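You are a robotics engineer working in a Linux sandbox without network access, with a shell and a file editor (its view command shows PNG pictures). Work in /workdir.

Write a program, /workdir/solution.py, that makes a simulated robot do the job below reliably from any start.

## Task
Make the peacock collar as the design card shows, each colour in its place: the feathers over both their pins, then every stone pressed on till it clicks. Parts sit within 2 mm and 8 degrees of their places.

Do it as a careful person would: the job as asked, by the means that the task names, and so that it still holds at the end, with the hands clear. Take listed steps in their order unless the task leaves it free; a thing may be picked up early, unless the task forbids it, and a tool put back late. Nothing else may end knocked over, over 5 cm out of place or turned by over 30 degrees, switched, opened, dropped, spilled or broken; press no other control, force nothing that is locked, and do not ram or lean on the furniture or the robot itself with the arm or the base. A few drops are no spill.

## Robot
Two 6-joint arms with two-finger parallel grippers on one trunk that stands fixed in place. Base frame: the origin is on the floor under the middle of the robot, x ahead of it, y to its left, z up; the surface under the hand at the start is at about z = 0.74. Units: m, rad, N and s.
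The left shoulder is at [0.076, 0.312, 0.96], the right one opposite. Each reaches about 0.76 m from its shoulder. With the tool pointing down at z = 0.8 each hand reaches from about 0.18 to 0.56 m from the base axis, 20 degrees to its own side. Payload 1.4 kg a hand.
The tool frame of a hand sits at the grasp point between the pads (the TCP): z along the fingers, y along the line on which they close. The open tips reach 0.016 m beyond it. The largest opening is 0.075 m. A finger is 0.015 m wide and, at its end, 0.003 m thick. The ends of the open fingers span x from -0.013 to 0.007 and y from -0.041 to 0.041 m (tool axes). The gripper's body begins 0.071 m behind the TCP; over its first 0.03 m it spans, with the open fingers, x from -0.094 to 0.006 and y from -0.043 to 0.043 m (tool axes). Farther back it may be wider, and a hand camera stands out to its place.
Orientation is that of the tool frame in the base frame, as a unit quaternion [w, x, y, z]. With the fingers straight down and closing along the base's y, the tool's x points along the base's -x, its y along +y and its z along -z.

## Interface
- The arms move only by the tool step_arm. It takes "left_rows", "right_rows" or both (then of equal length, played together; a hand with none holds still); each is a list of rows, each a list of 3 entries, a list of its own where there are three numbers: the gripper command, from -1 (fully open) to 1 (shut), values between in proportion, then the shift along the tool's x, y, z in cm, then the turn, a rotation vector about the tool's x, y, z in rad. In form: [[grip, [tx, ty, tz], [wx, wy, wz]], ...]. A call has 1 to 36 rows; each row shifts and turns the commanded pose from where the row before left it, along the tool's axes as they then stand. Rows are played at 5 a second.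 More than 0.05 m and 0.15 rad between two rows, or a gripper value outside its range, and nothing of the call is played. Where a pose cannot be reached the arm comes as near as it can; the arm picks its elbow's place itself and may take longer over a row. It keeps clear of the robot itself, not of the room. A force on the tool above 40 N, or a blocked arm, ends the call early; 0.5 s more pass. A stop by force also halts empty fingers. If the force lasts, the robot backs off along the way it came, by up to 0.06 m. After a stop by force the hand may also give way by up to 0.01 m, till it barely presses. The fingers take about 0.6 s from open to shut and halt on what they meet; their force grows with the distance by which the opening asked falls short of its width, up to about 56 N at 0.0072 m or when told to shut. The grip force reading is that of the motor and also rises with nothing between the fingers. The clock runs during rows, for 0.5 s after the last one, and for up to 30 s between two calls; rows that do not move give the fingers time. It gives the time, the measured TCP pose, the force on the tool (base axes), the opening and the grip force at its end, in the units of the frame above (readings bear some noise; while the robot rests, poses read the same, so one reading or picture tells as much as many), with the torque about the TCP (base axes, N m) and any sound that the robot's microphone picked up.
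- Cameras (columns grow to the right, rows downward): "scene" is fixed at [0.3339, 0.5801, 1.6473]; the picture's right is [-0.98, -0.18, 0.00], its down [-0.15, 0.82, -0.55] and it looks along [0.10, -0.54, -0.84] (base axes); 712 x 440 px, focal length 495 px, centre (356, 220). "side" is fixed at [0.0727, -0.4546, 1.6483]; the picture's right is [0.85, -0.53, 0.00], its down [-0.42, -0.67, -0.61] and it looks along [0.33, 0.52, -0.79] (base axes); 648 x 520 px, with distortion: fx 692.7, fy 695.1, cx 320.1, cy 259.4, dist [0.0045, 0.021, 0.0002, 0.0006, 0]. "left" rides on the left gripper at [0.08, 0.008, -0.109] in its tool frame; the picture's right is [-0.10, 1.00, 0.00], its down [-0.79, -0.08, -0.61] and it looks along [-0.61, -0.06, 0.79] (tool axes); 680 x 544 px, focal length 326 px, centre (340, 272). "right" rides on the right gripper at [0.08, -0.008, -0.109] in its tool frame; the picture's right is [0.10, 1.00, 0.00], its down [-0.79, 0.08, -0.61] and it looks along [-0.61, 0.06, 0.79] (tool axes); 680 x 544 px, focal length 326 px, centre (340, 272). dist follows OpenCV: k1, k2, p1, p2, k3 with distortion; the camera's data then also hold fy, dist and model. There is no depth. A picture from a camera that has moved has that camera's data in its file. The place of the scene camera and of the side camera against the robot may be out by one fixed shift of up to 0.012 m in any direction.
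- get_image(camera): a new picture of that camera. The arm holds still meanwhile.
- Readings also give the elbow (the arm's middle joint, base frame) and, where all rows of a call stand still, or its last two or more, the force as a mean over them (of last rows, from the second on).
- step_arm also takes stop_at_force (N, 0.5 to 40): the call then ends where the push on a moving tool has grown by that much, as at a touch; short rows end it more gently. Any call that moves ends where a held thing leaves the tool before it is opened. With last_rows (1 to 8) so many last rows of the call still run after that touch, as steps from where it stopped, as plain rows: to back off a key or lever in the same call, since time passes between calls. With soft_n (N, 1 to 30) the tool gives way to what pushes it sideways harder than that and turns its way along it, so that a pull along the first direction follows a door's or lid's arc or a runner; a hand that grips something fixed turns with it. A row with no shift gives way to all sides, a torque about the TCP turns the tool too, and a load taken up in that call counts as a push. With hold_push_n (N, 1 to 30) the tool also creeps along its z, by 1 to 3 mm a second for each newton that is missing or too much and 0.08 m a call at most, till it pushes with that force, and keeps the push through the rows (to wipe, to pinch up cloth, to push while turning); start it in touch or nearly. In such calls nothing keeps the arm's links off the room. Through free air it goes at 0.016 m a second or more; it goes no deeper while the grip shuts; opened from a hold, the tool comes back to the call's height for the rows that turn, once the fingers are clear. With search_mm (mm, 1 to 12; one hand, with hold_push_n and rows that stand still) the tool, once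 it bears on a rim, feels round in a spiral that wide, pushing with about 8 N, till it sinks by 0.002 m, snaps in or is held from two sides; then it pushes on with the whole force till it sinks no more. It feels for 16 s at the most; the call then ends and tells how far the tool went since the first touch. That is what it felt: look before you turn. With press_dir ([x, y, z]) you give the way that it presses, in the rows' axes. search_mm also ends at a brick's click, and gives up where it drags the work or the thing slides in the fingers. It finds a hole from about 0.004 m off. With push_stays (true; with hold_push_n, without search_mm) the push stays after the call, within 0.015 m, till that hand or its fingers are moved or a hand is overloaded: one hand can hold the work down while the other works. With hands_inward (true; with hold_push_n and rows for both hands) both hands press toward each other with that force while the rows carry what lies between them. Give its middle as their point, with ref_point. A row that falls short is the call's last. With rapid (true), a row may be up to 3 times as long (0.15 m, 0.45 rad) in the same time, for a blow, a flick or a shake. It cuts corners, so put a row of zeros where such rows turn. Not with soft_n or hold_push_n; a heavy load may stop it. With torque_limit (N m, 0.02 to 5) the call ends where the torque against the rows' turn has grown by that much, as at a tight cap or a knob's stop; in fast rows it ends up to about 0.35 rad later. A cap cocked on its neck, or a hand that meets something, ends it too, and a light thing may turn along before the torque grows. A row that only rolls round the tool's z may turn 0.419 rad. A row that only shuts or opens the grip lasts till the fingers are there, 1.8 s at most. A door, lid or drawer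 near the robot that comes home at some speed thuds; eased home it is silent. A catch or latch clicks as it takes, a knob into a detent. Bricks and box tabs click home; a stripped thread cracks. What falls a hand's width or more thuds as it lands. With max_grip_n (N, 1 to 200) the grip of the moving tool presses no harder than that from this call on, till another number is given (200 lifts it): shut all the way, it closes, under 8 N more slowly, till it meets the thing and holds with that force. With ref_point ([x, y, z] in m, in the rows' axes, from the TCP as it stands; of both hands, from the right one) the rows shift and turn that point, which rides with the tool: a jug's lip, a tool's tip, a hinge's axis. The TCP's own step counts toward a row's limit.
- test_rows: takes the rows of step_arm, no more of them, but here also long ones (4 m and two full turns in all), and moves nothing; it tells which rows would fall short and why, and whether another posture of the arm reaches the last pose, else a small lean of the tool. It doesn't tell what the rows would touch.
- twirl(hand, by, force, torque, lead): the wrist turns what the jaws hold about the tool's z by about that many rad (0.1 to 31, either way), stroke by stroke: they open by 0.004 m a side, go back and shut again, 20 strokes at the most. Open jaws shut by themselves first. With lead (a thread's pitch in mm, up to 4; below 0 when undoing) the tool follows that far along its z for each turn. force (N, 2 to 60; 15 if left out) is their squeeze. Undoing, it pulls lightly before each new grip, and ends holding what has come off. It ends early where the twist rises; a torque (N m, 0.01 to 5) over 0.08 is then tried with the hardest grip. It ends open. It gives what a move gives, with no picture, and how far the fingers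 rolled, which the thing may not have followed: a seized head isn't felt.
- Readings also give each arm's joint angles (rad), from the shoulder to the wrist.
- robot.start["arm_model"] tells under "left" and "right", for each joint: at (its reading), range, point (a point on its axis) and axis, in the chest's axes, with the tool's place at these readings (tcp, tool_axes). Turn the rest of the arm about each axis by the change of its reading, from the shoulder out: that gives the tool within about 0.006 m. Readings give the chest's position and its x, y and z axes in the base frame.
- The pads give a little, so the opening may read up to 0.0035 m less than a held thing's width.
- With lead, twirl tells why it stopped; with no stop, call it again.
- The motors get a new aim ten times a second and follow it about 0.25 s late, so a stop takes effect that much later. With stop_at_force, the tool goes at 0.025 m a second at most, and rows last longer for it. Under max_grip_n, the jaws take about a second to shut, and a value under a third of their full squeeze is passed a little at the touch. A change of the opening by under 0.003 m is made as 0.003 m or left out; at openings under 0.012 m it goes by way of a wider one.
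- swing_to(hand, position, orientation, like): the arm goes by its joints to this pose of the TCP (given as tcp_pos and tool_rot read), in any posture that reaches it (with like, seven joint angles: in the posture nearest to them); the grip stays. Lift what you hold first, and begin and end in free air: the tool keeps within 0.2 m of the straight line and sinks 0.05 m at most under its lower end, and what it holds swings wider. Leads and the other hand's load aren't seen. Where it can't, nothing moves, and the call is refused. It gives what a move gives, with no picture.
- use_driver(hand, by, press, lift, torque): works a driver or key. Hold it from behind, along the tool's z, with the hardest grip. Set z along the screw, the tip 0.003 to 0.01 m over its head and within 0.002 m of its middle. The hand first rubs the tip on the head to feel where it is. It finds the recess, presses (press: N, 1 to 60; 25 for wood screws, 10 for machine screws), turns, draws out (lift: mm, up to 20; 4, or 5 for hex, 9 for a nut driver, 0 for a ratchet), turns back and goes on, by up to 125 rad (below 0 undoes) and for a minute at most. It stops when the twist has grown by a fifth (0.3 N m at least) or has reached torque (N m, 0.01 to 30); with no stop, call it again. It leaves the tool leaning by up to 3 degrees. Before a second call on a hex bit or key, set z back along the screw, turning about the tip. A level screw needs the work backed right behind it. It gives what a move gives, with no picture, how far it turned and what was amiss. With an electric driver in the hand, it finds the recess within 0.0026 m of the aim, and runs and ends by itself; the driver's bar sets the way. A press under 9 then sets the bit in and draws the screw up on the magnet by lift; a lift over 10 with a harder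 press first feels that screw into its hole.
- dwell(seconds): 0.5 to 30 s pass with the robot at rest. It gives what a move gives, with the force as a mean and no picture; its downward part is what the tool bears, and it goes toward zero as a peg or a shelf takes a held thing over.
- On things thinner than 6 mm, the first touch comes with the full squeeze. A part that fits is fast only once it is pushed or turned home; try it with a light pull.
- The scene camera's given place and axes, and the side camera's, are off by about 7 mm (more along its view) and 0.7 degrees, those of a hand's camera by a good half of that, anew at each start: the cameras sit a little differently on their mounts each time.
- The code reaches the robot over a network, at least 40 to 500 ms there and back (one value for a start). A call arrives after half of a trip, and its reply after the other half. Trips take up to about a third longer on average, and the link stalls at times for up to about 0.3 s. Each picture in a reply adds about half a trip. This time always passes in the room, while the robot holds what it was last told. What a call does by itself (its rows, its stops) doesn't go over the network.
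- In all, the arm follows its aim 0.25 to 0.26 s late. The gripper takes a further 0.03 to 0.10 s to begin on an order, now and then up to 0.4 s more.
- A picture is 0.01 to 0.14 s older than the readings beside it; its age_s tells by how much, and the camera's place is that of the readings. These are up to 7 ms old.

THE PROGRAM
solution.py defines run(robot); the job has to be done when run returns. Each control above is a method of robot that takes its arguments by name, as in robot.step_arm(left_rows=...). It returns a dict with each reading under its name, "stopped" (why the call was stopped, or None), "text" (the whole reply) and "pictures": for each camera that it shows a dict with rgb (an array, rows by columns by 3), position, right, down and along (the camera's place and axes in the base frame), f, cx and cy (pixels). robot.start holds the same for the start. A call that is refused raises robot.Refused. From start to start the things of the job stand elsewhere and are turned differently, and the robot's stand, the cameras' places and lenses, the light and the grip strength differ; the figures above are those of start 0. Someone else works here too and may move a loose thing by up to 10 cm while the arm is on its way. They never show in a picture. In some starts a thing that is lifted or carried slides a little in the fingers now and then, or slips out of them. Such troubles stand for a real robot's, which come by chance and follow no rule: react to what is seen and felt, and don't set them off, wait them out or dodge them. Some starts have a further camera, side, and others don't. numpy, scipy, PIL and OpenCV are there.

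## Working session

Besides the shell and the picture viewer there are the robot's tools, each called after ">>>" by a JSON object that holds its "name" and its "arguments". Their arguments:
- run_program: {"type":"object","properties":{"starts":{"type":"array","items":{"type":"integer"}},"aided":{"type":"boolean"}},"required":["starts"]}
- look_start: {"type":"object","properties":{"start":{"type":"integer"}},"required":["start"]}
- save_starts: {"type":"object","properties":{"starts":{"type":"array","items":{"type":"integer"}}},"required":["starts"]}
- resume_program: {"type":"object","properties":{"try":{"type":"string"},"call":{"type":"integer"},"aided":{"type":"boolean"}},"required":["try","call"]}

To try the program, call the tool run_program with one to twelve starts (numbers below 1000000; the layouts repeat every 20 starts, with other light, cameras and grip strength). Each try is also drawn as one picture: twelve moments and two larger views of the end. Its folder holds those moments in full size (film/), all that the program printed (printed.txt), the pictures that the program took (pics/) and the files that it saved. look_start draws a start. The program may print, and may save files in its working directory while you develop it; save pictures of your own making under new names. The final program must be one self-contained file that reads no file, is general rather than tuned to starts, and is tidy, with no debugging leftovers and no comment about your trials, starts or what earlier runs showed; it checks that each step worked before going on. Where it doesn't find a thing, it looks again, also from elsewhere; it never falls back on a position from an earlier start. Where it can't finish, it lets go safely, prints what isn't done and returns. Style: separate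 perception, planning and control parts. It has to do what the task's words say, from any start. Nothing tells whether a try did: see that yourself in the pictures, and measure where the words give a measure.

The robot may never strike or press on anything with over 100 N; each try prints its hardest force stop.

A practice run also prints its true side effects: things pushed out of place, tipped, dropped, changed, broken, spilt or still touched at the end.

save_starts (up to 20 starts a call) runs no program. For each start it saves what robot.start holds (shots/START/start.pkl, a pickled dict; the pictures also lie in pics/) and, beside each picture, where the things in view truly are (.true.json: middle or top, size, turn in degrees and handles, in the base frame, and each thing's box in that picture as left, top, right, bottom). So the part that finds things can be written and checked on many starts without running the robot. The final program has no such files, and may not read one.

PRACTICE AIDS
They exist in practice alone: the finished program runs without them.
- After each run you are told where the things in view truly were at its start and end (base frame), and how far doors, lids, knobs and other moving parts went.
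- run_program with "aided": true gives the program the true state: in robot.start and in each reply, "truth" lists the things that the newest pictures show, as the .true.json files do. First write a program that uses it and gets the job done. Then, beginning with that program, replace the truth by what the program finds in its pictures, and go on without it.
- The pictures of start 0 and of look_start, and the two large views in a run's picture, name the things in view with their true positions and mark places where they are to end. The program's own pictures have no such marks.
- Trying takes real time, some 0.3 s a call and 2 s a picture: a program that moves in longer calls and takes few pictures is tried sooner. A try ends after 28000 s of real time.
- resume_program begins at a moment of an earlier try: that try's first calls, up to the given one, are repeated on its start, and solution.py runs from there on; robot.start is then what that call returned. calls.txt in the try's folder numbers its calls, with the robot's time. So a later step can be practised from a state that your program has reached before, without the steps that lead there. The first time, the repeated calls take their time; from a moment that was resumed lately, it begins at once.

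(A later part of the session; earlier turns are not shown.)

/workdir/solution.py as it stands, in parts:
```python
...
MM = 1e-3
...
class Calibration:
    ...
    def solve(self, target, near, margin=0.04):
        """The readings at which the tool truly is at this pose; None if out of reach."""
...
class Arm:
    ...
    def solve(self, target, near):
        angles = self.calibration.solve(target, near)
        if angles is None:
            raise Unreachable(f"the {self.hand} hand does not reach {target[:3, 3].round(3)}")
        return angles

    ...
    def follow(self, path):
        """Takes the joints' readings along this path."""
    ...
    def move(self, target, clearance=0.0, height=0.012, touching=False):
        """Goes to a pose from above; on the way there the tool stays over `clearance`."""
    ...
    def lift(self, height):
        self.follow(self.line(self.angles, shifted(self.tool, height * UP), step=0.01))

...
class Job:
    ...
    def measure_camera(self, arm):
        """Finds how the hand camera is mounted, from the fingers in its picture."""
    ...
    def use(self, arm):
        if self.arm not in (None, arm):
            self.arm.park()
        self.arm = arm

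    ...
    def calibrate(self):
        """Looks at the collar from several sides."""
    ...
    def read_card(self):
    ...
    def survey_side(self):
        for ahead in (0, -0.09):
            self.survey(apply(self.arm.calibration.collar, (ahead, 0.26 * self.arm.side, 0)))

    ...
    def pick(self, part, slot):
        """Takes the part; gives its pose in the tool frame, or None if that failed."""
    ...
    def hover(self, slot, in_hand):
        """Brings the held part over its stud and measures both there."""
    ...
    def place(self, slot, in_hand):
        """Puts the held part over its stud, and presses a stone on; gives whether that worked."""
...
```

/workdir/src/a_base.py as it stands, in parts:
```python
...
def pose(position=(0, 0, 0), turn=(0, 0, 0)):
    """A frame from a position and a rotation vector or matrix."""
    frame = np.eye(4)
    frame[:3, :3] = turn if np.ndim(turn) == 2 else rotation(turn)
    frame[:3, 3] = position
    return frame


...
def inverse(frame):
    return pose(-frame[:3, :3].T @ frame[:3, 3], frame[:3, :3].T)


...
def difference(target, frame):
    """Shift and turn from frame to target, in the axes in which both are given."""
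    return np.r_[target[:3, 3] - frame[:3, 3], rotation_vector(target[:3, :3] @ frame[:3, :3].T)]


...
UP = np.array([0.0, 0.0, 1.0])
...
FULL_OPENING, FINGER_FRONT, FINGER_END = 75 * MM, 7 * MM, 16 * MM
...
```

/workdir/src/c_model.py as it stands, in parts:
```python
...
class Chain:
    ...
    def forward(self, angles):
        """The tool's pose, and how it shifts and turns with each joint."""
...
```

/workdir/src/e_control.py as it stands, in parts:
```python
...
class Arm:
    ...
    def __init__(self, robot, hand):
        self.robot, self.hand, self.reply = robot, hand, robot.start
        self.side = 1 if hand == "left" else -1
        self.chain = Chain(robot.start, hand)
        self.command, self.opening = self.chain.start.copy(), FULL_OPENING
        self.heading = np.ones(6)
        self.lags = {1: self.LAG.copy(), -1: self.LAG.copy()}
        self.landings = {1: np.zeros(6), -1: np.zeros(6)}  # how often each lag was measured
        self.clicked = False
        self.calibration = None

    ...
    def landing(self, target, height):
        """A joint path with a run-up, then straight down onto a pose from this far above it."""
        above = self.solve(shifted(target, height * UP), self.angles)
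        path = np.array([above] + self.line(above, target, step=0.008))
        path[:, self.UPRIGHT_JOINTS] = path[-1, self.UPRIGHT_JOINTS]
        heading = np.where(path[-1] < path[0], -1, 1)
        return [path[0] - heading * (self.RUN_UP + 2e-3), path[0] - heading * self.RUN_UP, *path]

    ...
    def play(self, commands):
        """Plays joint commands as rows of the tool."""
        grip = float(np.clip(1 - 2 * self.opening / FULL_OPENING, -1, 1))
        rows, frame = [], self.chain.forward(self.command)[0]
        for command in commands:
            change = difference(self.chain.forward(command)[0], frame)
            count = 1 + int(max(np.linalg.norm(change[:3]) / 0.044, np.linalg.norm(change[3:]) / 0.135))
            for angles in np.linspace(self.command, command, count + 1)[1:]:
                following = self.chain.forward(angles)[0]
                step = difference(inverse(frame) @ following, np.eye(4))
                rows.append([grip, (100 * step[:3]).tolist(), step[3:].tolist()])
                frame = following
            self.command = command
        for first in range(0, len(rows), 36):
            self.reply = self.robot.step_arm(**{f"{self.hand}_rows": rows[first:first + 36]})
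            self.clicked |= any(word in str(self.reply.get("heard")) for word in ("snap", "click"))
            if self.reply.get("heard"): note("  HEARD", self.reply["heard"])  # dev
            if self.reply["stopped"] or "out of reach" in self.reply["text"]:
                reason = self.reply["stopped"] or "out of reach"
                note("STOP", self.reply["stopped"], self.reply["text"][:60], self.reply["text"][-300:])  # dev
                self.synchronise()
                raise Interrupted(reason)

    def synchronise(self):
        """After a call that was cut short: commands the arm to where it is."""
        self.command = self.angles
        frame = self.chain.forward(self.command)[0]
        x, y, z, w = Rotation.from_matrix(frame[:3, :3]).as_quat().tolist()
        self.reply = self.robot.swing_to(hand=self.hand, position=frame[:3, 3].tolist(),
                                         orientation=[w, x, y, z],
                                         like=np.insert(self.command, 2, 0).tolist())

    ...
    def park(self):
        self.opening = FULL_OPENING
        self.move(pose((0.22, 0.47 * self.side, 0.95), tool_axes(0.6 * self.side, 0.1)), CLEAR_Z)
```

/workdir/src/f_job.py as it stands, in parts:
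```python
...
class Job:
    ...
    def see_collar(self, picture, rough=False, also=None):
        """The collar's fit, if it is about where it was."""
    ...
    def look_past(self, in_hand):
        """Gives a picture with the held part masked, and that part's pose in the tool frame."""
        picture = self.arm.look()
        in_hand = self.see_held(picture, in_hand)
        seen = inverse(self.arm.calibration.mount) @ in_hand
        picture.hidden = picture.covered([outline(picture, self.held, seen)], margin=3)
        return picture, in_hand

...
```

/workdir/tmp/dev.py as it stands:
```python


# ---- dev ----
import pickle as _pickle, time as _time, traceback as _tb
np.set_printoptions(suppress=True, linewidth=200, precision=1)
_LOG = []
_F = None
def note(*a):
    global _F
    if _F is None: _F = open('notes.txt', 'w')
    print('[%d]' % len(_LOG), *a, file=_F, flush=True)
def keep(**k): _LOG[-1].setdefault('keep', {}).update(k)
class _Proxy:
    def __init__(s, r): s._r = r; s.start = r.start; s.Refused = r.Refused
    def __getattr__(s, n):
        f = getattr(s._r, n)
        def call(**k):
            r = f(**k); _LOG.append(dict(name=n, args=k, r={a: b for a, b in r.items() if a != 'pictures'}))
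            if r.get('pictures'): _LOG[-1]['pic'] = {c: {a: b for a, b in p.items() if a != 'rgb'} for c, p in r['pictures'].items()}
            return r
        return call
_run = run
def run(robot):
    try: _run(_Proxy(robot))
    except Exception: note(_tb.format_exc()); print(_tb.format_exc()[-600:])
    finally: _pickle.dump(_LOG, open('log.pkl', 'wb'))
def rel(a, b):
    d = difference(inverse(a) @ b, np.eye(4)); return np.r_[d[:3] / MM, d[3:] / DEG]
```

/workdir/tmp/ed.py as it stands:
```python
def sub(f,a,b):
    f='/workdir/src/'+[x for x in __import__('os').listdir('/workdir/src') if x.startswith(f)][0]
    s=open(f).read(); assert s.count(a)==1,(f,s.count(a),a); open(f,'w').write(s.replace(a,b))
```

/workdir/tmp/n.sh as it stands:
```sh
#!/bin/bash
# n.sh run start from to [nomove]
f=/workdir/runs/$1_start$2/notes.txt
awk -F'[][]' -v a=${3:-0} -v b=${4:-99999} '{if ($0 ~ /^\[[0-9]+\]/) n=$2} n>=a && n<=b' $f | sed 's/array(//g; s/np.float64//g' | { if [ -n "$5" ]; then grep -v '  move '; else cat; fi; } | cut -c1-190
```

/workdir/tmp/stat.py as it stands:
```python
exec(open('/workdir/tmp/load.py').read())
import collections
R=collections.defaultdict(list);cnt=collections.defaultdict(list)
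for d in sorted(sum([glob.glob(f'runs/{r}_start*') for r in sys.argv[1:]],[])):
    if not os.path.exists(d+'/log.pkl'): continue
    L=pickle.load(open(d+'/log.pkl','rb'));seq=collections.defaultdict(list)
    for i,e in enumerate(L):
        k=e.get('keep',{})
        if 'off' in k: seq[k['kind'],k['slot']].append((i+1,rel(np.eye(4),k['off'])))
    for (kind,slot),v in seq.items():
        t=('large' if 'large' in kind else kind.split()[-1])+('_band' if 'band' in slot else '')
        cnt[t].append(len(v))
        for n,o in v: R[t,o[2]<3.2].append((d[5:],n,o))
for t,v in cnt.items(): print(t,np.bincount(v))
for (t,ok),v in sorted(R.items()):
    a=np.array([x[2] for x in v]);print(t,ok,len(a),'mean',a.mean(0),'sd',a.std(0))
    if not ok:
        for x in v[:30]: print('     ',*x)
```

View /workdir/runs/012_start4/film.png

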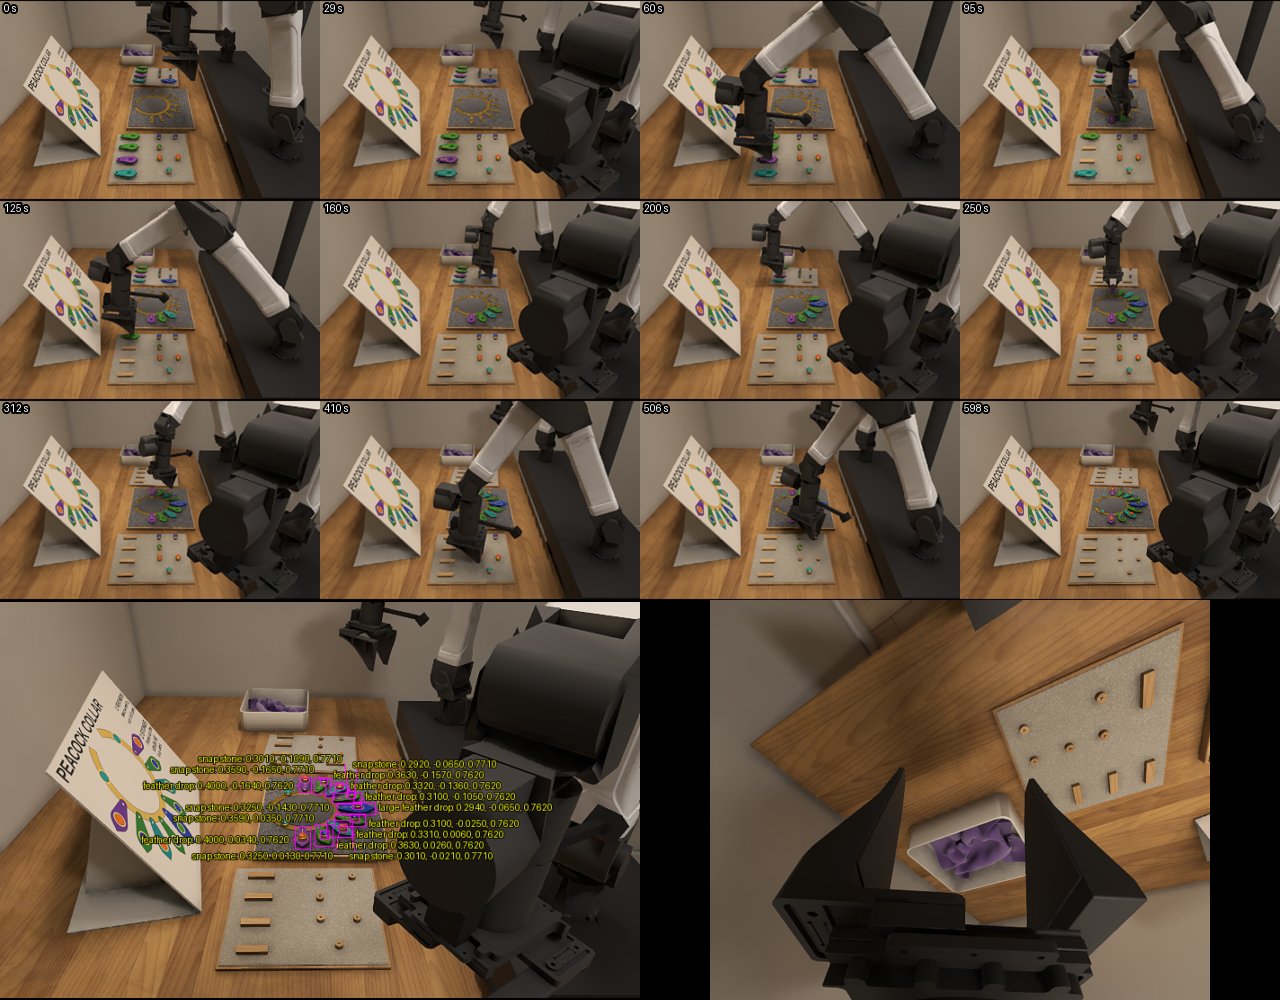

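```bash
cd /workdir; python3 - <<'E'
exec(open('tmp/ed.py').read())
sub('e','''        self.command, self.opening = self.chain.start.copy(), FULL_OPENING
''','''        self.command, self.opening = self.chain.start.copy(), FULL_OPENING
        self.aim = self.chain.tool      # the pose that the rows played so far add up to
''')
sub('e','''        rows, frame = [], self.chain.forward(self.command)[0]
        for command in commands:
            change = difference(self.chain.forward(command)[0], frame)
''','''        rows = []
        for command in commands:
            change = difference(self.chain.forward(command)[0], self.aim)
''')
sub('e','''                following = self.chain.forward(angles)[0]
                step = difference(inverse(frame) @ following, np.eye(4))
                rows.append([grip, (100 * step[:3]).tolist(), step[3:].tolist()])
                frame = following
''','''                step = difference(inverse(self.aim) @ self.chain.forward(angles)[0], np.eye(4))
                shift, turn = (100 * step[:3]).round(2), step[3:].round(3)  # as fine as rows go
                rows.append([grip, shift.tolist(), turn.tolist()])
                self.aim = self.aim @ pose(shift / 100, turn)
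''')
sub('e','''        frame = self.chain.forward(self.command)[0]
        x, y, z, w = Rotation.from_matrix(frame[:3, :3]).as_quat().tolist()
        self.reply = self.robot.swing_to(hand=self.hand, position=frame[:3, 3].tolist(),''','''        self.aim = self.chain.forward(self.command)[0]
        x, y, z, w = Rotation.from_matrix(self.aim[:3, :3]).as_quat().tolist()
        self.reply = self.robot.swing_to(hand=self.hand, position=self.aim[:3, 3].tolist(),''')
E
tmp/n.sh 012 5 20 70 | cut -c1-170
```

```text
[20]   collar 0.98 409 [ 1.2 -3.7  0.8  0.2  0.4  0.2]
[21]   move left dq [-2.3 -3.6 -4.8  4.9  2.4  0.6] dx [1.4 0.6 2.8] lag [  3.1  15.2   5.7 -12.    8.3   5.3] F 1.2
[22]   collar 0.99 394 [-2.   0.3 -1.1 -0.1  0.5 -0.1]
[23]   move left dq [-1.4  4.5 -8.9  6.  -2.7 -4.8] dx [ 0.4 -0.   0.2] lag [  3.5  15.9   6.5 -12.9   7.9   5.2] F 1.2
[24]   collar 0.99 400 [ 0.9 -0.4  0.8 -0.2 -0.1  0. ]
[25]   move left dq [-3.5  1.8 -1.3  1.8 -4.7 -4.7] dx [ 0.   0.6 -0.2] lag [  3.7  15.2   7.7 -13.7   8.3   5.9] F 0.7
[26]   collar 1.0 227 [-4.7  3.6 -5.7  0.5  0.4 -0.1]
[26]     green feather 1.0 92 [458.4 135.7 755.8  -0.4  -0.2  -3.1]
[26]     green feather 1.0 92 [461.3 186.5 755.9  -0.4  -0.3  -3.2]
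[26]     green stone 1.0 38 [374.1 193.4 758.   -0.4  -0.5   7.7]
[26]     teal feather 1.0 92 [467.3 291.2 756.1  -0.3  -0.2  -3.1]
[26]     blue stone 1.0 38 [371.2 144.  758.2  -0.4  -0.4   9.1]
[26]     purple feather 1.0 92 [464.1 240.3 756.5  -0.3  -0.2  -3. ]
[26]     orange stone 1.0 38 [376.7 238.  758.1  -0.3  -0.5  -3.9]
[26]     teal stone 0.98 58 [355.3 289.5 756.3  -0.4  -0.5   6.3]
[27]   move left dq [ 5.3  6.2  0.3 -1.5  0.9  1.8] dx [-0.4 -1.2 -1.6] lag [  4.2  14.9   7.8 -13.9   8.9   6.5] F 0.5
[28]   collar 0.99 391 [ 1.3 -1.2  2.7 -0.  -0.4 -0.1]
[28]     green feather 1.0 92 [459.1 135.3 755.1   0.1  -0.   -3. ]
[28]     green feather 1.0 92 [462.1 186.2 755.2   0.1  -0.   -3.1]
[28]     green stone 1.0 59 [376.8 193.5 752.8  -0.1   0.1   8.7]
[28]     teal stone 1.0 59 [356.  290.2 755.   -0.    0.6  -4.1]
[28]     blue stone 1.0 59 [373.  143.2 754.1   0.3   0.6   5.8]
[28]     purple feather 1.0 92 [464.7 240.2 755.9   0.2  -0.   -3.1]
[28]     blue stone 0.97 57 [318.2 146.3 753.2   0.3   0.6  -0.8]
[28]     orange stone 0.9 53 [324.3 242.3 752.6   0.4  -0.3  -4. ]
[28]     orange stone 0.88 52 [379.1 238.8 753.6   0.3   0.   -6.2]
[28] == left purple feather on ray 1 try 1 from [464.7 240.2 755.9]
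[29]   move left dq [-0.2 -8.3 10.2 -4.2 -3.  -2.9] dx [-1.3 -0.1  1. ] lag [  3.5  14.1   7.8 -13.8   8.8   6.2] F 0.5
[30]     green feather 1.0 92 [457.  136.  752.6   0.2   0.1  -3. ]
[30]     green feather 1.0 86 [459.8 187.1 753.1   0.1   0.2  -3.1]
[30]     teal feather 1.0 92 [465.7 291.8 754.1   0.2   0.2  -3.1]
[30]     purple feather 1.0 92 [462.8 241.  753.7   0.1   0.2  -3.1]
[30]     green stone 0.96 22 [373.4 194.3 754.1  -0.4   0.4  -4.5]
[31]   move left dq [-0.9  2.4 -4.4  3.3 -4.3  0.4] dx [ 0.3 -0.4  0. ] lag [  3.5  15.1   6.8 -13.2   9.2   6.6] F 0.6
[32]   before grip 1.0 92 [0.1 0.6 0.3] [ 0.3 -1.  -0.3  0.1 -0.  -0. ]
[33]   width 0.0259 59.8 [-0.1  0.  -0.3  0.   0.   0. ]
[35]   move left dq [ 3.1 -2.3  6.9 -7.4  3.   1.4] dx [-0.7 -0.5 -0.6] lag [  3.6  14.8   7.4 -13.6   9.7   6.6] F 1.2
[36]   held (1.0, 92, [ 0.3,  0.1, -0.1,  0.3, -0.2, -0.9])) (1.0, 92, [ 0.3,  0.1, -0.1,  0.3, -0.2, -0.9]))
[36]   collar 0.97 86 [ 0.9 -1.5  1.3 -0.1  0.2  0. ]
[37]   move left dq [  0.4 -21.5  -9.3  26.1   1.9  -0.5] dx [ 0.7 -0.4 11.1] lag [  3.3  15.1   6.5 -12.7   9.3   6.4] F 3.8
[38]   held (1.0, 92, [-0., -0.,  0., -0.,  0.,  0.])) (1.0, 92, [-0., -0.,  0., -0.,  0.,  0.]))
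[38]   collar 0.98 92 [ 0.1  0.2 -0.7  0.1  0.2  0. ]
[38]   PART-SLOT [ 0.5  0.8 10.2  0.4 -0.1 -0.1] probe [0. 0.] lead [0. 0. 0.]
[39]   move left dq [  0.4 -22.5  -8.2  23.7  -0.   -0.4] dx [ 0.8 -0.9 11.2] lag [  3.3  15.1   6.5 -12.7   9.3   6.4] F 4.5
[40]   held (1.0, 92, [ 0.,  0., -0.,  0., -0., -0.])) (1.0, 92, [ 0.,  0., -0.,  0., -0., -0.]))
[40]   collar 0.97 90 [-0.  -0.3 -0.3  0.   0.1 -0. ]
[40]   PART-SLOT [ 0.4  0.6  9.9  0.4 -0.3 -0.1] probe [0. 0.] lead [-0.3  0.3  0. ]
[41]   move left dq [  2.3 -23.6  -6.7  22.1   3.8   2.3] dx [ 0.7 -1.1 11.4] lag [  3.3  15.1   6.5 -12.7   9.3   6.4] F 4.3
[42]   held (1.0, 92, [-0.,  0.,  0., -0.,  0.,  0.])) (1.0, 92, [-0.,  0.,  0., -0.,  0., -0.]))
[42]   collar 0.98 90 [-0.3 -0.4 -0.1  0.   0.2 -0. ]
[42]   PART-SLOT [ 0.3  0.6 10.   0.7 -0.1  0. ] probe [0. 0.] lead [-0.5  0.4  0. ]
[43]   move left dq [  2.1 -20.2 -18.5  27.9   4.    4. ] dx [ 2.3 -2.3 12.5] lag [  3.3  15.1   6.5 -12.7   9.3   6.4] F 6.2
[44]   held (1.0, 92, [-0.1, -0. ,  0.1, -0.2,  0. ,  0. ])) (1.0, 92, [-0.1, -0. ,  0.1, -0.2,  0. ,  0. ]))
[44]   collar 0.97 94 [-0.4 -0.5 -0.3  0.1  0.3 -0. ]
[44]   PART-SLOT [ 0.2  2.  11.4  0.7 -0.2  0.2] probe [-1.  0.] lead [-0.7  0.6  0. ]
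[45]   move left dq [  4.7 -20.5 -15.1  29.8   5.5   5.2] dx [ 0.5 -2.  12. ] lag [  3.3  15.1   6.5 -12.7   9.3   6.4] F 9.4
[46]   held (1.0, 92, [ 0. , -0. , -0. , -0.1, -0. ,  0. ])) (1.0, 92, [ 0. , -0. , -0. , -0.1, -0. ,  0. ]))
[46]   collar 0.97 90 [-0.3 -0.1 -0.7 -0.1  0.3  0.1]
[46]   PART-SLOT [ 1.8 -0.6 11.3  0.6  0.1 -0. ] probe [1. 0.] lead [-1.6  1.2  0. ]
[47]   move left dq [  0.6 -23.8 -10.4  34.6   1.3  -0.6] dx [-0.3  0.2 12.4] lag [  3.3  15.1   6.5 -12.7   9.3   6.4] F 7.8
[48]   held (1.0, 92, [-0. , -0. ,  0. , -0.1, -0. ,  0. ])) (1.0, 92, [-0. , -0. ,  0.1, -0.1, -0. ,  0. ]))
[48]   collar 0.98 83 [-0.8 -0.8 -0.2 -0.   0.2 -0.1]
[48]   PART-SLOT [-2.7  0.1 11.2  0.1  0.1  0. ] probe [0. 1.] lead [-1.2  1.6  0. ]
[49]   move left dq [  2.3 -23.3 -14.6  29.    0.1   1.6] dx [ 1.1 -2.2 12.9] lag [  3.3  15.1   6.5 -12.7   9.3   6.4] F 8.4
[50]   held (1.0, 92, [ 0. ,  0. , -0. ,  0.1, -0. ,  0. ])) (1.0, 92, [ 0. ,  0. , -0. ,  0.1, -0. ,  0. ]))
[50]   collar 0.96 89 [-0.4 -0.8  0.  -0.1  0.3  0. ]
[50]   PART-SLOT [ 1.3 -0.1 11.5  0.7 -0.2 -0. ] probe [ 0. -1.] lead [-0.7  0.3  0. ]
[51]   move left dq [  3.9 -20.3 -16.2  40.1   6.7   2.6] dx [-0.6 -0.3 12.3] lag [  3.3  15.1   6.5 -12.7   9.3   6.4] F 11.3
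[52]   held (1.0, 92, [ 0.1, -0. , -0.1, -0. , -0.2,  0. ])) (1.0, 92, [ 0.1, -0. , -0.1, -0. , -0.3,  0. ]))
[52]   collar 0.96 79 [-0.3 -0.2 -0.2 -0.2  0.2  0. ]
[52]   PART-SLOT [-2.8 -1.4 11.2  0.2  0.3 -0.1] probe [-2.  0.] lead [-1.1  0.9  0. ]
[53]   move left dq [  0.9 -23.1  -8.9  20.7   5.4   0.2] dx [ 2.1 -1.  11.7] lag [  3.3  15.1   6.5 -12.7   9.3   6.4] F 8.6
[54]   held (1.0, 92, [-0. , -0. ,  0. , -0.1,  0. ,  0. ])) (1.0, 92, [-0. , -0. ,  0.1, -0.1,  0. ,  0. ]))
[54]   collar 0.95 96 [-1.1  0.1 -1.2  0.   0.4  0. ]
[54]   PART-SLOT [ 2.6  3.  11.4  1.  -0.2 -0. ] probe [2. 0.] lead [-0.3  0.5  0. ]
[55]   move left dq [  1.8 -22.1 -13.3  41.2   2.3   2.4] dx [-1.3  0.5 12.4] lag [  3.3  15.1   6.5 -12.7   9.3   6.4] F 7.0
[56]   held (1.0, 92, [ 0.1, -0. , -0.1, -0. , -0.1,  0. ])) (1.0, 92, [ 0.1, -0. , -0.1, -0. , -0.2,  0. ]))
[56]   collar 0.98 80 [-0.8 -1.  -0.3 -0.1  0.3 -0. ]
[56]   PART-SLOT [-2.3 -2.4 11.2  0.   0.2  0.1] probe [0. 0.] lead [-1.7  0.8  0. ]
[57]   move left dq [-4.4  2.6  0.4 -0.9 -5.1 -5.2] dx [-0.2  0.4 -0.7] lag [  3.3  15.1   6.5 -12.7   9.3   6.4] F 1.4
```

```bash
cd /workdir; python3 tmp/stat.py 011 012 | cut -c1-150
```

```text
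feather [ 0 32  7  0  0  0  1  0  0  0  1]
large [0 3 1 0 0 0 0 0 0 1]
stone [ 0 33  6  0  1]
stone_band [0 4 2 1]
feather False 22 mean [ 0.31 -0.08 10.89  0.13 -0.   -0.  ] sd [1.47 1.6  0.6  0.49 0.25 0.11]
      011_start3 68 [ 1.54 -0.3  11.21  0.1  -0.01 -0.  ]
      011_start3 84 [ 0.71 -0.58 10.14  0.   -0.11 -0.21]
      012_start0 84 [ 0.95  0.54  9.89 -0.06 -0.48  0.22]
      012_start1 76 [ 1.71  1.02 11.45 -0.05  0.26  0.09]
      012_start2 52 [ 0.57  0.99 10.53  0.43 -0.03  0.16]
      012_start2 82 [ 0.42  0.53  9.93 -0.13  0.06  0.08]
      012_start2 143 [ 1.86 -0.65 11.06 -0.65 -0.27 -0.12]
      012_start2 159 [ 0.91 -2.89 11.27 -0.25  0.02 -0.06]
      012_start2 161 [-1.33  3.03 11.51  0.51  0.4  -0.16]
      012_start2 163 [ 0.9  -2.87 11.67 -0.66  0.01 -0.15]
      012_start2 165 [-1.55 -1.78 11.13 -0.73  0.64  0.09]
      012_start2 167 [ 0.66 -1.36 10.48 -0.62 -0.03  0.04]
      012_start5 38 [ 0.55  0.77 10.23  0.44 -0.13 -0.08]
      012_start5 40 [ 0.41  0.58  9.88  0.42 -0.29 -0.05]
      012_start5 42 [ 0.31  0.56  9.99  0.66 -0.13  0.01]
      012_start5 44 [ 0.21  2.03 11.37  0.68 -0.23  0.19]
      012_start5 46 [ 1.8  -0.6  11.25  0.63  0.05 -0.04]
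      012_start5 48 [-2.68  0.1  11.22  0.12  0.08  0.02]
      012_start5 50 [ 1.31 -0.13 11.52  0.74 -0.24 -0.03]
      012_start5 52 [-2.79 -1.36 11.22  0.23  0.34 -0.07]
      012_start5 54 [ 2.6   3.02 11.37  1.01 -0.15 -0.03]
      012_start5 56 [-2.29 -2.36 11.21  0.05  0.24  0.08]
feather True 40 mean [-0.08 -0.    0.32 -0.09 -0.02 -0.05] sd [0.49 0.3  0.48 0.23 0.24 0.19]
large False 9 mean [-0.06  0.04  8.14 -0.02 -0.55 -0.03] sd [0.76 1.08 0.36 0.25 0.32 0.12]
      011_start3 101 [ 0.62 -0.12  7.67  0.34 -0.85  0.01]
      011_start3 103 [-0.31 -0.56  8.   -0.47  0.16  0.  ]
      011_start3 105 [ 0.56  0.9   7.74 -0.02 -0.75 -0.15]
      011_start3 107 [-0.78  0.35  8.36 -0.12 -0.39 -0.01]
      011_start3 109 [-0.28 -2.23  8.25 -0.28 -0.32  0.12]
      011_start3 111 [ 0.47  1.64  7.94  0.19 -0.65  0.06]
      011_start3 113 [ 0.61 -0.9   8.27 -0.13 -0.44 -0.23]
      011_start3 115 [-1.73  0.56  8.09  0.3  -0.75 -0.17]
      012_start0 101 [ 0.33  0.72  8.94  0.04 -0.94  0.09]
large True 5 mean [ 1.13 -0.16 -0.37 -0.02 -0.66 -0.04] sd [0.46 0.23 0.85 0.13 0.14 0.25]
stone False 8 mean [-0.73 -0.08  4.82 -0.14 -0.79 -0.02] sd [2.04 0.95 0.69 0.16 0.77 0.18]
      012_start1 228 [ 1.73 -0.49  5.85 -0.16 -0.51 -0.09]
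      012_start1 230 [ 0.21 -1.12  5.24 -0.23 -0.18  0.03]
      012_start1 232 [ 0.92  0.42  5.3  -0.34 -0.43 -0.1 ]
      012_start1 320 [-3.75 -0.15  5.34  0.02 -1.19  0.15]
      012_start2 185 [ 1.4  -0.17  3.92 -0.21 -0.2  -0.1 ]
      012_start2 239 [-2.96 -1.55  4.81 -0.33 -0.51 -0.4 ]
      012_start4 300 [-0.41  1.57  4.16  0.1  -0.64  0.15]
      012_start4 325 [-2.97  0.84  3.92  0.05 -2.67  0.2 ]
stone True 41 mean [ 0.65  0.05  1.21  0.07 -0.94 -0.08] sd [0.79 0.51 0.78 0.22 0.55 0.42]
stone_band False 5 mean [ 0.35 -1.56  4.12  0.03 -0.86 -0.02] sd [2.63 2.07 0.25 0.03 0.39 0.13]
      011_start3 368 [-2.5   0.61  3.88  0.   -0.33  0.18]
      012_start0 250 [ 4.33 -2.37  3.82  0.   -0.61 -0.14]
      012_start4 235 [ 1.68 -3.24  4.41  0.06 -0.79 -0.14]
      012_start4 237 [ 0.85 -3.96  4.09  0.03 -1.1  -0.1 ]
      012_start4 395 [-2.6   1.17  4.38  0.07 -1.47  0.09]
stone_band True 6 mean [ 0.76  0.04  1.75 -0.06 -0.39  0.02] sd [1.12 0.19 0.72 0.18 0.23 0.28]
```

```bash
cd /workdir; cat > build.sh <<'E'
#!/bin/bash
# build.sh [final | experiment file]
cd /workdir
if [ "$1" = final ]; then cat src/[a-f]_*.py | grep -v '# dev$' > solution.py
else cat src/[a-f]_*.py $1 tmp/dev.py > solution.py; fi
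python3 -m py_compile solution.py; rm -rf __pycache__
E
cat > tmp/x20.py <<'E'

def wiggle(arm, seat, in_hand, mode, stud):
    def at(x, y, z, yaw=0): return arm.solve(seat @ pose((x*MM, y*MM, z*MM), (0, 0, yaw)) @ inverse(in_hand), arm.angles)
    a = np.arange(16) * np.pi / 4
    if mode == 'A': P = [at(1.5*np.cos(t), 1.5*np.sin(t), -1.5) for t in a]
    if mode == 'B': P = [at(r*np.cos(t), r*np.sin(t), -1.5) for t, r in zip(a, np.linspace(4, 1.5, 16))]
    if mode == 'C': P = [at(0, 0, -1.5, y) for y in (.05, .1, .05, -.05, -.1, -.05, .04, .08, .03, -.03, -.05, 0)]
    if mode == 'D': P = [at(r*np.cos(t), r*np.sin(t), stud/MM - 6) for t, r in zip(a, np.linspace(2.5, 1, 16))]
    if mode == 'E': P = [at(r*np.cos(t), r*np.sin(t), stud/MM - 6, 0.07*np.sin(2*t)) for t, r in zip(a, np.linspace(2.5, 1, 16))]
    arm.follow(P + [at(0, 0, -1.5)])

class Job(Job):
    def assemble(self):
        for arm in self.arms: self.measure_camera(arm)
        self.use(self.arms[0]); self.calibrate(); self.read_card(); self.survey_side()
        rng = np.random.default_rng(1); arm = self.arm
        for k in (0, 9):
            slot = self.slots[k]
            part = min((p for p in self.stock if p.kind == slot.kind), key=lambda p: -p.pose[1, 3])
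            in_hand = self.pick(part, slot)
            in_hand = self.hover(slot, in_hand); in_hand = self.hover(slot, in_hand)
            stuck = 0
            for trial in range(70):
                seat = self.seat(slot); r = rng.uniform(0.6, 2.2) * (1 if k == 0 else 1.5); t = rng.uniform(0, 6.28)
                aimed = seat @ pose((r*np.cos(t)*MM, r*np.sin(t)*MM, 0))
                arm.move(aimed @ pose((0, 0, -1.5*MM)) @ inverse(in_hand), height=slot.stud + 8*MM, touching=True)
                o0 = rel(seat, arm.tool @ in_hand)
                if o0[2] < 3.2:
                    note('T', k, '-', round(r, 1), o0[:3], 'in'); continue
                mode = 'ABCDE'[stuck % 5]; stuck += 1
                wiggle(arm, aimed, in_hand, mode, slot.stud)
                o1 = rel(seat, arm.tool @ in_hand)
                note('T', k, mode, round(r, 1), o0[:3], o1[:3], 'in' if o1[2] < 3.2 else 'OUT')
                if stuck % 8 == 0: arm.lift(0.02); in_hand = self.hover(slot, in_hand)
            arm.lift(0.02)
            slot.filled = self.place(slot, in_hand)
E
./build.sh tmp/x20.py
```

```text
(no output)
```

>>> {"name": "run_program", "arguments": {"starts": [5,3], "aided": true}}

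```text
start 5: the program ran to its end; ended at 723 s after 283 calls; force stops 0; side effects: none; picture: runs/013_start5/film.png
truly, at the start (base frame, m): large feather drop middle [0.31, -0.273, 0.758], turned -179.0 degrees; feather drop middle [0.463, 0.184, 0.758], turned 177.0 degrees; feather drop middle [0.455, -0.367, 0.758], turned -179.0 degrees; feather drop middle [0.469, 0.289, 0.758], turned 177.0 degrees; feather drop middle [0.453, -0.262, 0.758], turned -179.0 degrees; feather drop middle [0.461, 0.133, 0.758], turned 177.0 degrees; feather drop middle [0.456, -0.418, 0.758], turned -179.0 degrees; feather drop middle [0.466, 0.238, 0.758], turned 177.0 degrees; feather drop middle [0.454, -0.313, 0.758], turned -179.0 degrees; snap stone middle [0.367, 0.191, 0.76], turned 87.0 degrees; snap stone middle [0.31, 0.144, 0.76], turned 87.0 degrees; snap stone middle [0.359, -0.367, 0.76], turned 91.0 degrees; snap stone middle [0.315, 0.239, 0.76], turned 87.0 degrees; snap stone middle [0.305, -0.418, 0.76], turned 91.0 degrees; snap stone middle [0.365, 0.141, 0.76], turned 87.0 degrees; snap stone middle [0.303, -0.323, 0.76], turned 91.0 degrees
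truly, at the end (base frame, m): large feather drop middle [0.31, -0.273, 0.758], turned -179.0 degrees; feather drop middle [0.463, 0.184, 0.758], turned 177.0 degrees; feather drop middle [0.455, -0.367, 0.758], turned -179.0 degrees; feather drop middle [0.469, 0.289, 0.758], turned 177.0 degrees; feather drop middle [0.453, -0.262, 0.758], turned -179.0 degrees; feather drop middle [0.46, 0.133, 0.758], turned 177.0 degrees; feather drop middle [0.456, -0.418, 0.758], turned -179.0 degrees; feather drop middle [0.393, 0.035, 0.762], turned 92.0 degrees; feather drop middle [0.454, -0.313, 0.758], turned -179.0 degrees; snap stone middle [0.367, 0.192, 0.76], turned 87.0 degrees; snap stone middle [0.309, 0.145, 0.76], turned 87.0 degrees; snap stone middle [0.359, -0.367, 0.76], turned 91.0 degrees; snap stone middle [0.315, 0.24, 0.76], turned 87.0 degrees; snap stone middle [0.305, -0.418, 0.76], turned 91.0 degrees; snap stone middle [0.364, 0.142, 0.76], turned 87.0 degrees; snap stone middle [0.303, -0.323, 0.76], turned 91.0 degrees
Not done: green feather on ray 2, teal feather on ray 3, green feather on ray 4, large blue feather on ray 5, green feather on ray 6, teal feather on ray 7, green feather on ray 8, purple feather on ray 9, blue stone on ray 2, orange stone on ray 3, blue stone on ray 4, green stone on ray 5, blue stone on ray 6, orange stone on ray 7, blue stone on ray 8, orange stone on ray 9, teal stone on the band's left stud, teal stone on the band's right stud

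start 3: the program ran to its end; ended at 7 s after 3 calls; force stops 0; side effects: none; picture: runs/013_start3/film.png
truly, at the start (base frame, m): large feather drop middle [0.283, -0.187, 0.758], turned -176.0 degrees; feather drop middle [0.44, 0.276, 0.758], turned 178.0 degrees; feather drop middle [0.433, -0.274, 0.758], turned -176.0 degrees; feather drop middle [0.443, 0.381, 0.758], turned 178.0 degrees; feather drop middle [0.426, -0.17, 0.758], turned -176.0 degrees; feather drop middle [0.439, 0.225, 0.758], turned 178.0 degrees; feather drop middle [0.436, -0.325, 0.758], turned -176.0 degrees; feather drop middle [0.442, 0.33, 0.758], turned 178.0 degrees; feather drop middle [0.429, -0.221, 0.758], turned -176.0 degrees; snap stone middle [0.344, 0.28, 0.76], turned 88.0 degrees; snap stone middle [0.288, 0.232, 0.76], turned 88.0 degrees; snap stone middle [0.337, -0.279, 0.76], turned 94.0 degrees; snap stone middle [0.29, 0.327, 0.76], turned 88.0 degrees; snap stone middle [0.285, -0.332, 0.76], turned 94.0 degrees; snap stone middle [0.343, 0.23, 0.76], turned 88.0 degrees; snap stone middle [0.279, -0.238, 0.76], turned 94.0 degrees
truly, at the end (base frame, m): large feather drop middle [0.283, -0.187, 0.758], turned -176.0 degrees; feather drop middle [0.44, 0.276, 0.758], turned 178.0 degrees; feather drop middle [0.433, -0.274, 0.758], turned -176.0 degrees; feather drop middle [0.443, 0.381, 0.758], turned 178.0 degrees; feather drop middle [0.426, -0.17, 0.758], turned -176.0 degrees; feather drop middle [0.439, 0.225, 0.758], turned 178.0 degrees; feather drop middle [0.436, -0.325, 0.758], turned -176.0 degrees; feather drop middle [0.442, 0.33, 0.758], turned 178.0 degrees; feather drop middle [0.429, -0.221, 0.758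], turned -176.0 degrees; snap stone middle [0.344, 0.28, 0.76], turned 88.0 degrees; snap stone middle [0.288, 0.232, 0.76], turned 88.0 degrees; snap stone middle [0.337, -0.279, 0.76], turned 94.0 degrees; snap stone middle [0.29, 0.327, 0.76], turned 88.0 degrees; snap stone middle [0.285, -0.332, 0.76], turned 94.0 degrees; snap stone middle [0.343, 0.23, 0.76], turned 88.0 degrees; snap stone middle [0.279, -0.238, 0.76], turned 94.0 degrees
Stopped, as out of reach.
Not done: the whole collar
```

```bash
cd /workdir; cat runs/013_start3/notes.txt | cut -c1-900; grep ' T ' runs/013_start5/notes.txt | cut -d' ' -f3- | sort -k1,1n -k2,2 -k3,3n | awk '$2!="-"'; echo; grep ' T ' runs/013_start5/notes.txt | awk '$4=="-"{printf "%s:%s ",$3,$5}'
```

```text
[1] STOP None time_s: 1.5
left_tcp_pos: [0.3531, 0.0324, 0.9723]
left_tool 0.075
right_gripper_force: 0.0
right_joint angles: [0.536, 0.264, 0.0, 1.47, 1.405, 1.56, 0.532]
right_elbow: [0.1358, -0.2551, 1.2151]
left joints allow a turn about the tool's z of: [0.0, -1.396]
chest position: [0.0001, 0.0001, 0.96]
chest axes: [[1.0, 0.0, 0.0], [0.0, 1.0, 0.0], [0.0, 0.0, 1.0]]
[3]   move left dq [-0.8  9.3 -0.1  0.4  0.4 -1.6] dx [-0.3  0.1 -2. ] lag [  3.5  16.    7.5 -13.    7.    6. ] F 0.9
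0 A 0.8 [-0.4  0.6 10. ] [-1.5  2.9 10.5] OUT
0 A 0.9 [ 0.4  1.3 10.2] [-0.5  2.4 10.4] OUT
0 A 1.0 [-2.7  1.4 10.9] [-3.3  3.4 11.5] OUT
0 A 1.1 [-2.9  1.8  9.3] [-2.7  2.7 10.1] OUT
0 A 1.3 [ 1.   2.4 10.1] [-0.1  4.  10.3] OUT
0 A 1.3 [ 2.1  1.8 10.7] [ 0.2  3.2 10.2] OUT
0 A 1.4 [2.4 1.  9.9] [ 1.6  1.8 10.4] OUT
0 A 1.5 [-0.   3.3 10.3] [-1.9  4.3 10.4] OUT
0 A 1.7 [ 2.2  2.6 10.3] [ 0.8  4.3 10.6] OUT
0 A 1.8 [ 1.1  1.9 10.2] [-1.4  3.7 10. ] OUT
0 B 0.8 [ 1.9  3.  10.4] [ 0.3  4.5 10.4] OUT
0 B 0.8 [0.6 1.  9.8] [-0.5  2.7  9.7] OUT
0 B 0.8 [1.7 0.  9.8] [0.8 1.3 9.8] OUT
0 B 0.9 [ 1.3 -0.9  9.3] [-1.6 -0.2 -0.4] in
0 B 1.2 [-0.9 -1.5 11.1] [-1.   0.5  1. ] in
0 B 1.2 [-1.6  3.1 10.6] [-3.4  4.6 10.6] OUT
0 B 1.6 [ 1.8 -0.7 10.2] [ 0.4  1.3 10.5] OUT
0 B 1.9 [ 1.7  3.2 10.7] [ 0.6  3.8 10.3] OUT
0 B 2.0 [-1.7  2.4 10.2] [-3.1  4.1 10.4] OUT
0 B 2.0 [-3.6  1.3 10.5] [-4.4  2.9 10.4] OUT
0 C 0.9 [-0.4  1.5  9.5] [-1.4  3.5 10. ] OUT
0 C 1.0 [ 1.   1.5 10. ] [ 0.5  3.2 10.3] OUT
0 C 1.1 [-2.3  0.5  9.9] [-2.6  2.3 10.1] OUT
0 C 1.4 [0.3 2.9 9.9] [-0.2  4.5 10.1] OUT
0 C 1.5 [ 1.6  1.9 10.4] [1.4 4.8 9.9] OUT
0 C 1.5 [0.1 1.9 9.8] [-0.1  4.3 10.6] OUT
0 C 1.7 [-1.   1.7 10.2] [-2.5  3.6 10.7] OUT
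0 C 1.9 [ 1.4  2.4 11. ] [ 0.2  4.6 10.8] OUT
0 C 1.9 [-0.3  3.1 10.7] [-2.   3.8 10.7] OUT
0 C 1.9 [-1.2  2.5  9.7] [-1.6  4.3 10. ] OUT
0 D 0.8 [ 1.9 -0.2 10.2] [ 0.7  0.9 10.4] OUT
0 D 1.2 [-2.   0.6 10.9] [-1.2  3.1  0.8] in
0 D 1.5 [ 0.3  1.5 10.7] [ 0.9  2.9 10.9] OUT
0 D 1.5 [-0.2 -2.2 10.8] [0.  1.4 0.2] in
0 D 1.5 [0.9 0.6 9.9] [1.8 1.8 9.8] OUT
0 D 1.6 [ 1.8 -0.1 10.6] [ 2.   2.8 10. ] OUT
0 D 1.6 [-0.4 -3.6  9.9] [2.  3.1 9.9] OUT
0 D 1.8 [ 1.2  1.5 10.4] [ 1.4  6.2 10.6] OUT
0 D 1.9 [ 0.4  2.2 10. ] [-0.6  4.9 10.1] OUT
0 D 1.9 [ 2.2 -1.7 10.1] [ 1.1  1.9 10. ] OUT
0 E 0.7 [ 0.2 -1.2  9.7] [-0.3  2.   0.6] in
0 E 1.4 [ 1.4  1.3 10.5] [ 1.8  1.5 10. ] OUT
0 E 1.7 [ 0.7  2.4 10.2] [-0.9  2.3 -0.4] in
0 E 1.7 [ 0.9  0.9 10.3] [ 1.2  4.4 10.7] OUT
0 E 1.7 [-0.6 -3.8 10.1] [1.5 1.9 4.7] OUT
0 E 1.7 [-1.5  0.6  9.1] [-0.6  2.4  2.4] in
0 E 1.8 [ 0.5  0.7 10.3] [-0.5  1.9 10. ] OUT
0 E 1.8 [-1.6  3.   9.9] [-0.7  3.8 10.2] OUT
0 E 1.9 [ 3.7  0.7 10.8] [ 1.8  1.  10.3] OUT
0 E 2.2 [-1.4  1.1 10.7] [-1.1  3.9 11.1] OUT
9 A 2.1 [ 2.4 -1.8  3.3] [2.3 1.  1.6] in
9 A 3.2 [1.  2.2 4. ] [1.6 4.3 3.9] OUT
9 B 3.2 [-1.6  3.   4.3] [0.2 4.9 4.9] OUT
9 B 3.3 [2.  3.2 3.8] [1.7 5.2 3.9] OUT
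9 C 1.6 [ 2.2 -2.6  3.2] [2.  0.1 0.6] in
9 C 2.2 [-0.2  3.4  3.6] [0.  4.4 3.6] OUT
9 D 1.8 [ 2.1 -1.8  3.2] [2.5 2.1 1.5] in
9 D 2.8 [-2.  -1.3  3.8] [0.7 1.8 1.1] in
9 E 2.3 [-1.9  2.4  3.4] [0.8 1.6 0.1] in
9 E 2.7 [-1.   1.7  3.8] [1.6 3.3 1.2] in

0:1.1 0:1.1 0:2.1 0:1.6 0:1.9 0:1.4 0:0.9 0:2.0 0:1.6 0:0.9 0:1.7 0:1.2 0:0.8 0:1.6 0:2.0 0:1.0 0:1.0 0:1.1 0:2.2 0:1.9 9:1.1 9:1.4 9:1.6 9:2.2 9:1.2 9:1.4 9:1.5 9:1.8 9:2.4 9:2.2 9:1.4 9:2.4 9:1.8 9:0.9 9:2.7 9:1.4 9:0.9 9:2.9 9:2.8 9:1.8 9:1.0 9:1.8 9:1.2 9:3.0 9:2.8 9:1.1 9:2.2 9:2.2 9:1.0 9:2.5 9:1.3 9:1.3 9:1.2 9:1.6 9:1.0 9:1.4 9:2.0 9:3.2 9:2.5 9:3.2 9:1.2 9:1.1 9:1.5 9:1.6 9:2.7 9:2.4 9:1.9 9:1.3 9:0.9 9:1.4 9:2.0 9:1.7 9:2.9 9:1.1 9:2.7 9:1.2 9:1.7 9:1.9 9:3.1 9:1.2 
```

```bash
cd /workdir; cat > tmp/x21.py <<'E'

class Job(Job):
    def measure(self, seat, in_hand):
        arm = self.arm
        picture, in_hand = self.look_past(in_hand)
        fit = self.see_collar(picture)
        if fit is None: return None, in_hand
        tool = arm.calibration.collar @ inverse(arm.calibration.mount @ fit.seen)
        return rel(seat, tool @ in_hand), in_hand

    def assemble(self):
        for arm in self.arms: self.measure_camera(arm)
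        self.arms[1].park()
        self.use(self.arms[0]); self.calibrate(); self.read_card(); self.survey_side()
        rng = np.random.default_rng(1); arm = self.arm
        slot = self.slots[0]
        part = min((p for p in self.stock if p.kind == slot.kind), key=lambda p: -p.pose[1, 3])
        in_hand = self.pick(part, slot)
        in_hand = self.hover(slot, in_hand); in_hand = self.hover(slot, in_hand)
        for trial in range(48):
            seat = self.seat(slot); r = 3.0; t = rng.uniform(0, 6.28)
            aimed = seat @ pose((r*np.cos(t)*MM, r*np.sin(t)*MM, 0))
            mode = 'FPAL'[trial % 4]
            z = {'F': -1.5, 'P': -1.5, 'A': 14, 'L': 7}[mode] * MM
            target = aimed @ pose((0, 0, z)) @ inverse(in_hand)
            arm.lift(0.008)
            if mode == 'F': path = arm.landing(target, 17.5*MM - z)
            else:
                path = arm.landing(target, 22*MM - z)
                fine = [path[2]] * 2
                for a, b in zip(path[2:], path[3:]): fine += [(a + b) / 2, b]
                path = path[:2] + fine
            arm.follow(path)
            o, in_hand = self.measure(aimed, in_hand)
            note('T', mode, o, rel(aimed, arm.tool @ in_hand)[:3], (arm.angles - path[-1]) * 1e3)
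            keep(T=(mode, o, rel(aimed, arm.tool @ in_hand), arm.angles - path[-1]))
        for trial in range(14):
            in_hand = self.hover(slot, in_hand)
            seat = self.seat(slot); r = rng.uniform(1.2, 3); t = rng.uniform(0, 6.28)
            aimed = seat @ pose((r*np.cos(t)*MM, r*np.sin(t)*MM, 0))
            arm.move(aimed @ pose((0, 0, 7*MM)) @ inverse(in_hand), touching=True)
            o0 = rel(seat, arm.tool @ in_hand)
            down = (arm.aim[:3, :3].T @ -UP).tolist()
            arm.reply = self.robot.step_arm(left_rows=[[1, [0, 0, 0], [0, 0, 0]]] * 3, hold_push_n=4, search_mm=4, press_dir=down)
            text = arm.reply['text']; stopped = arm.reply['stopped']
            o, in_hand = self.measure(seat, in_hand)
            note('S', round(r, 1), o0[:3], o, stopped, [l for l in text.split('\n') if not l.startswith(('left', 'right', 'chest'))], arm.reply['left_ft_force'])
            arm.synchronise()
            note('   sync', rel(seat, arm.tool @ in_hand)[:3])
            arm.lift(0.025)
        slot.filled = self.place(slot, in_hand)
E
./build.sh tmp/x21.py
```

```text
(no output)
```

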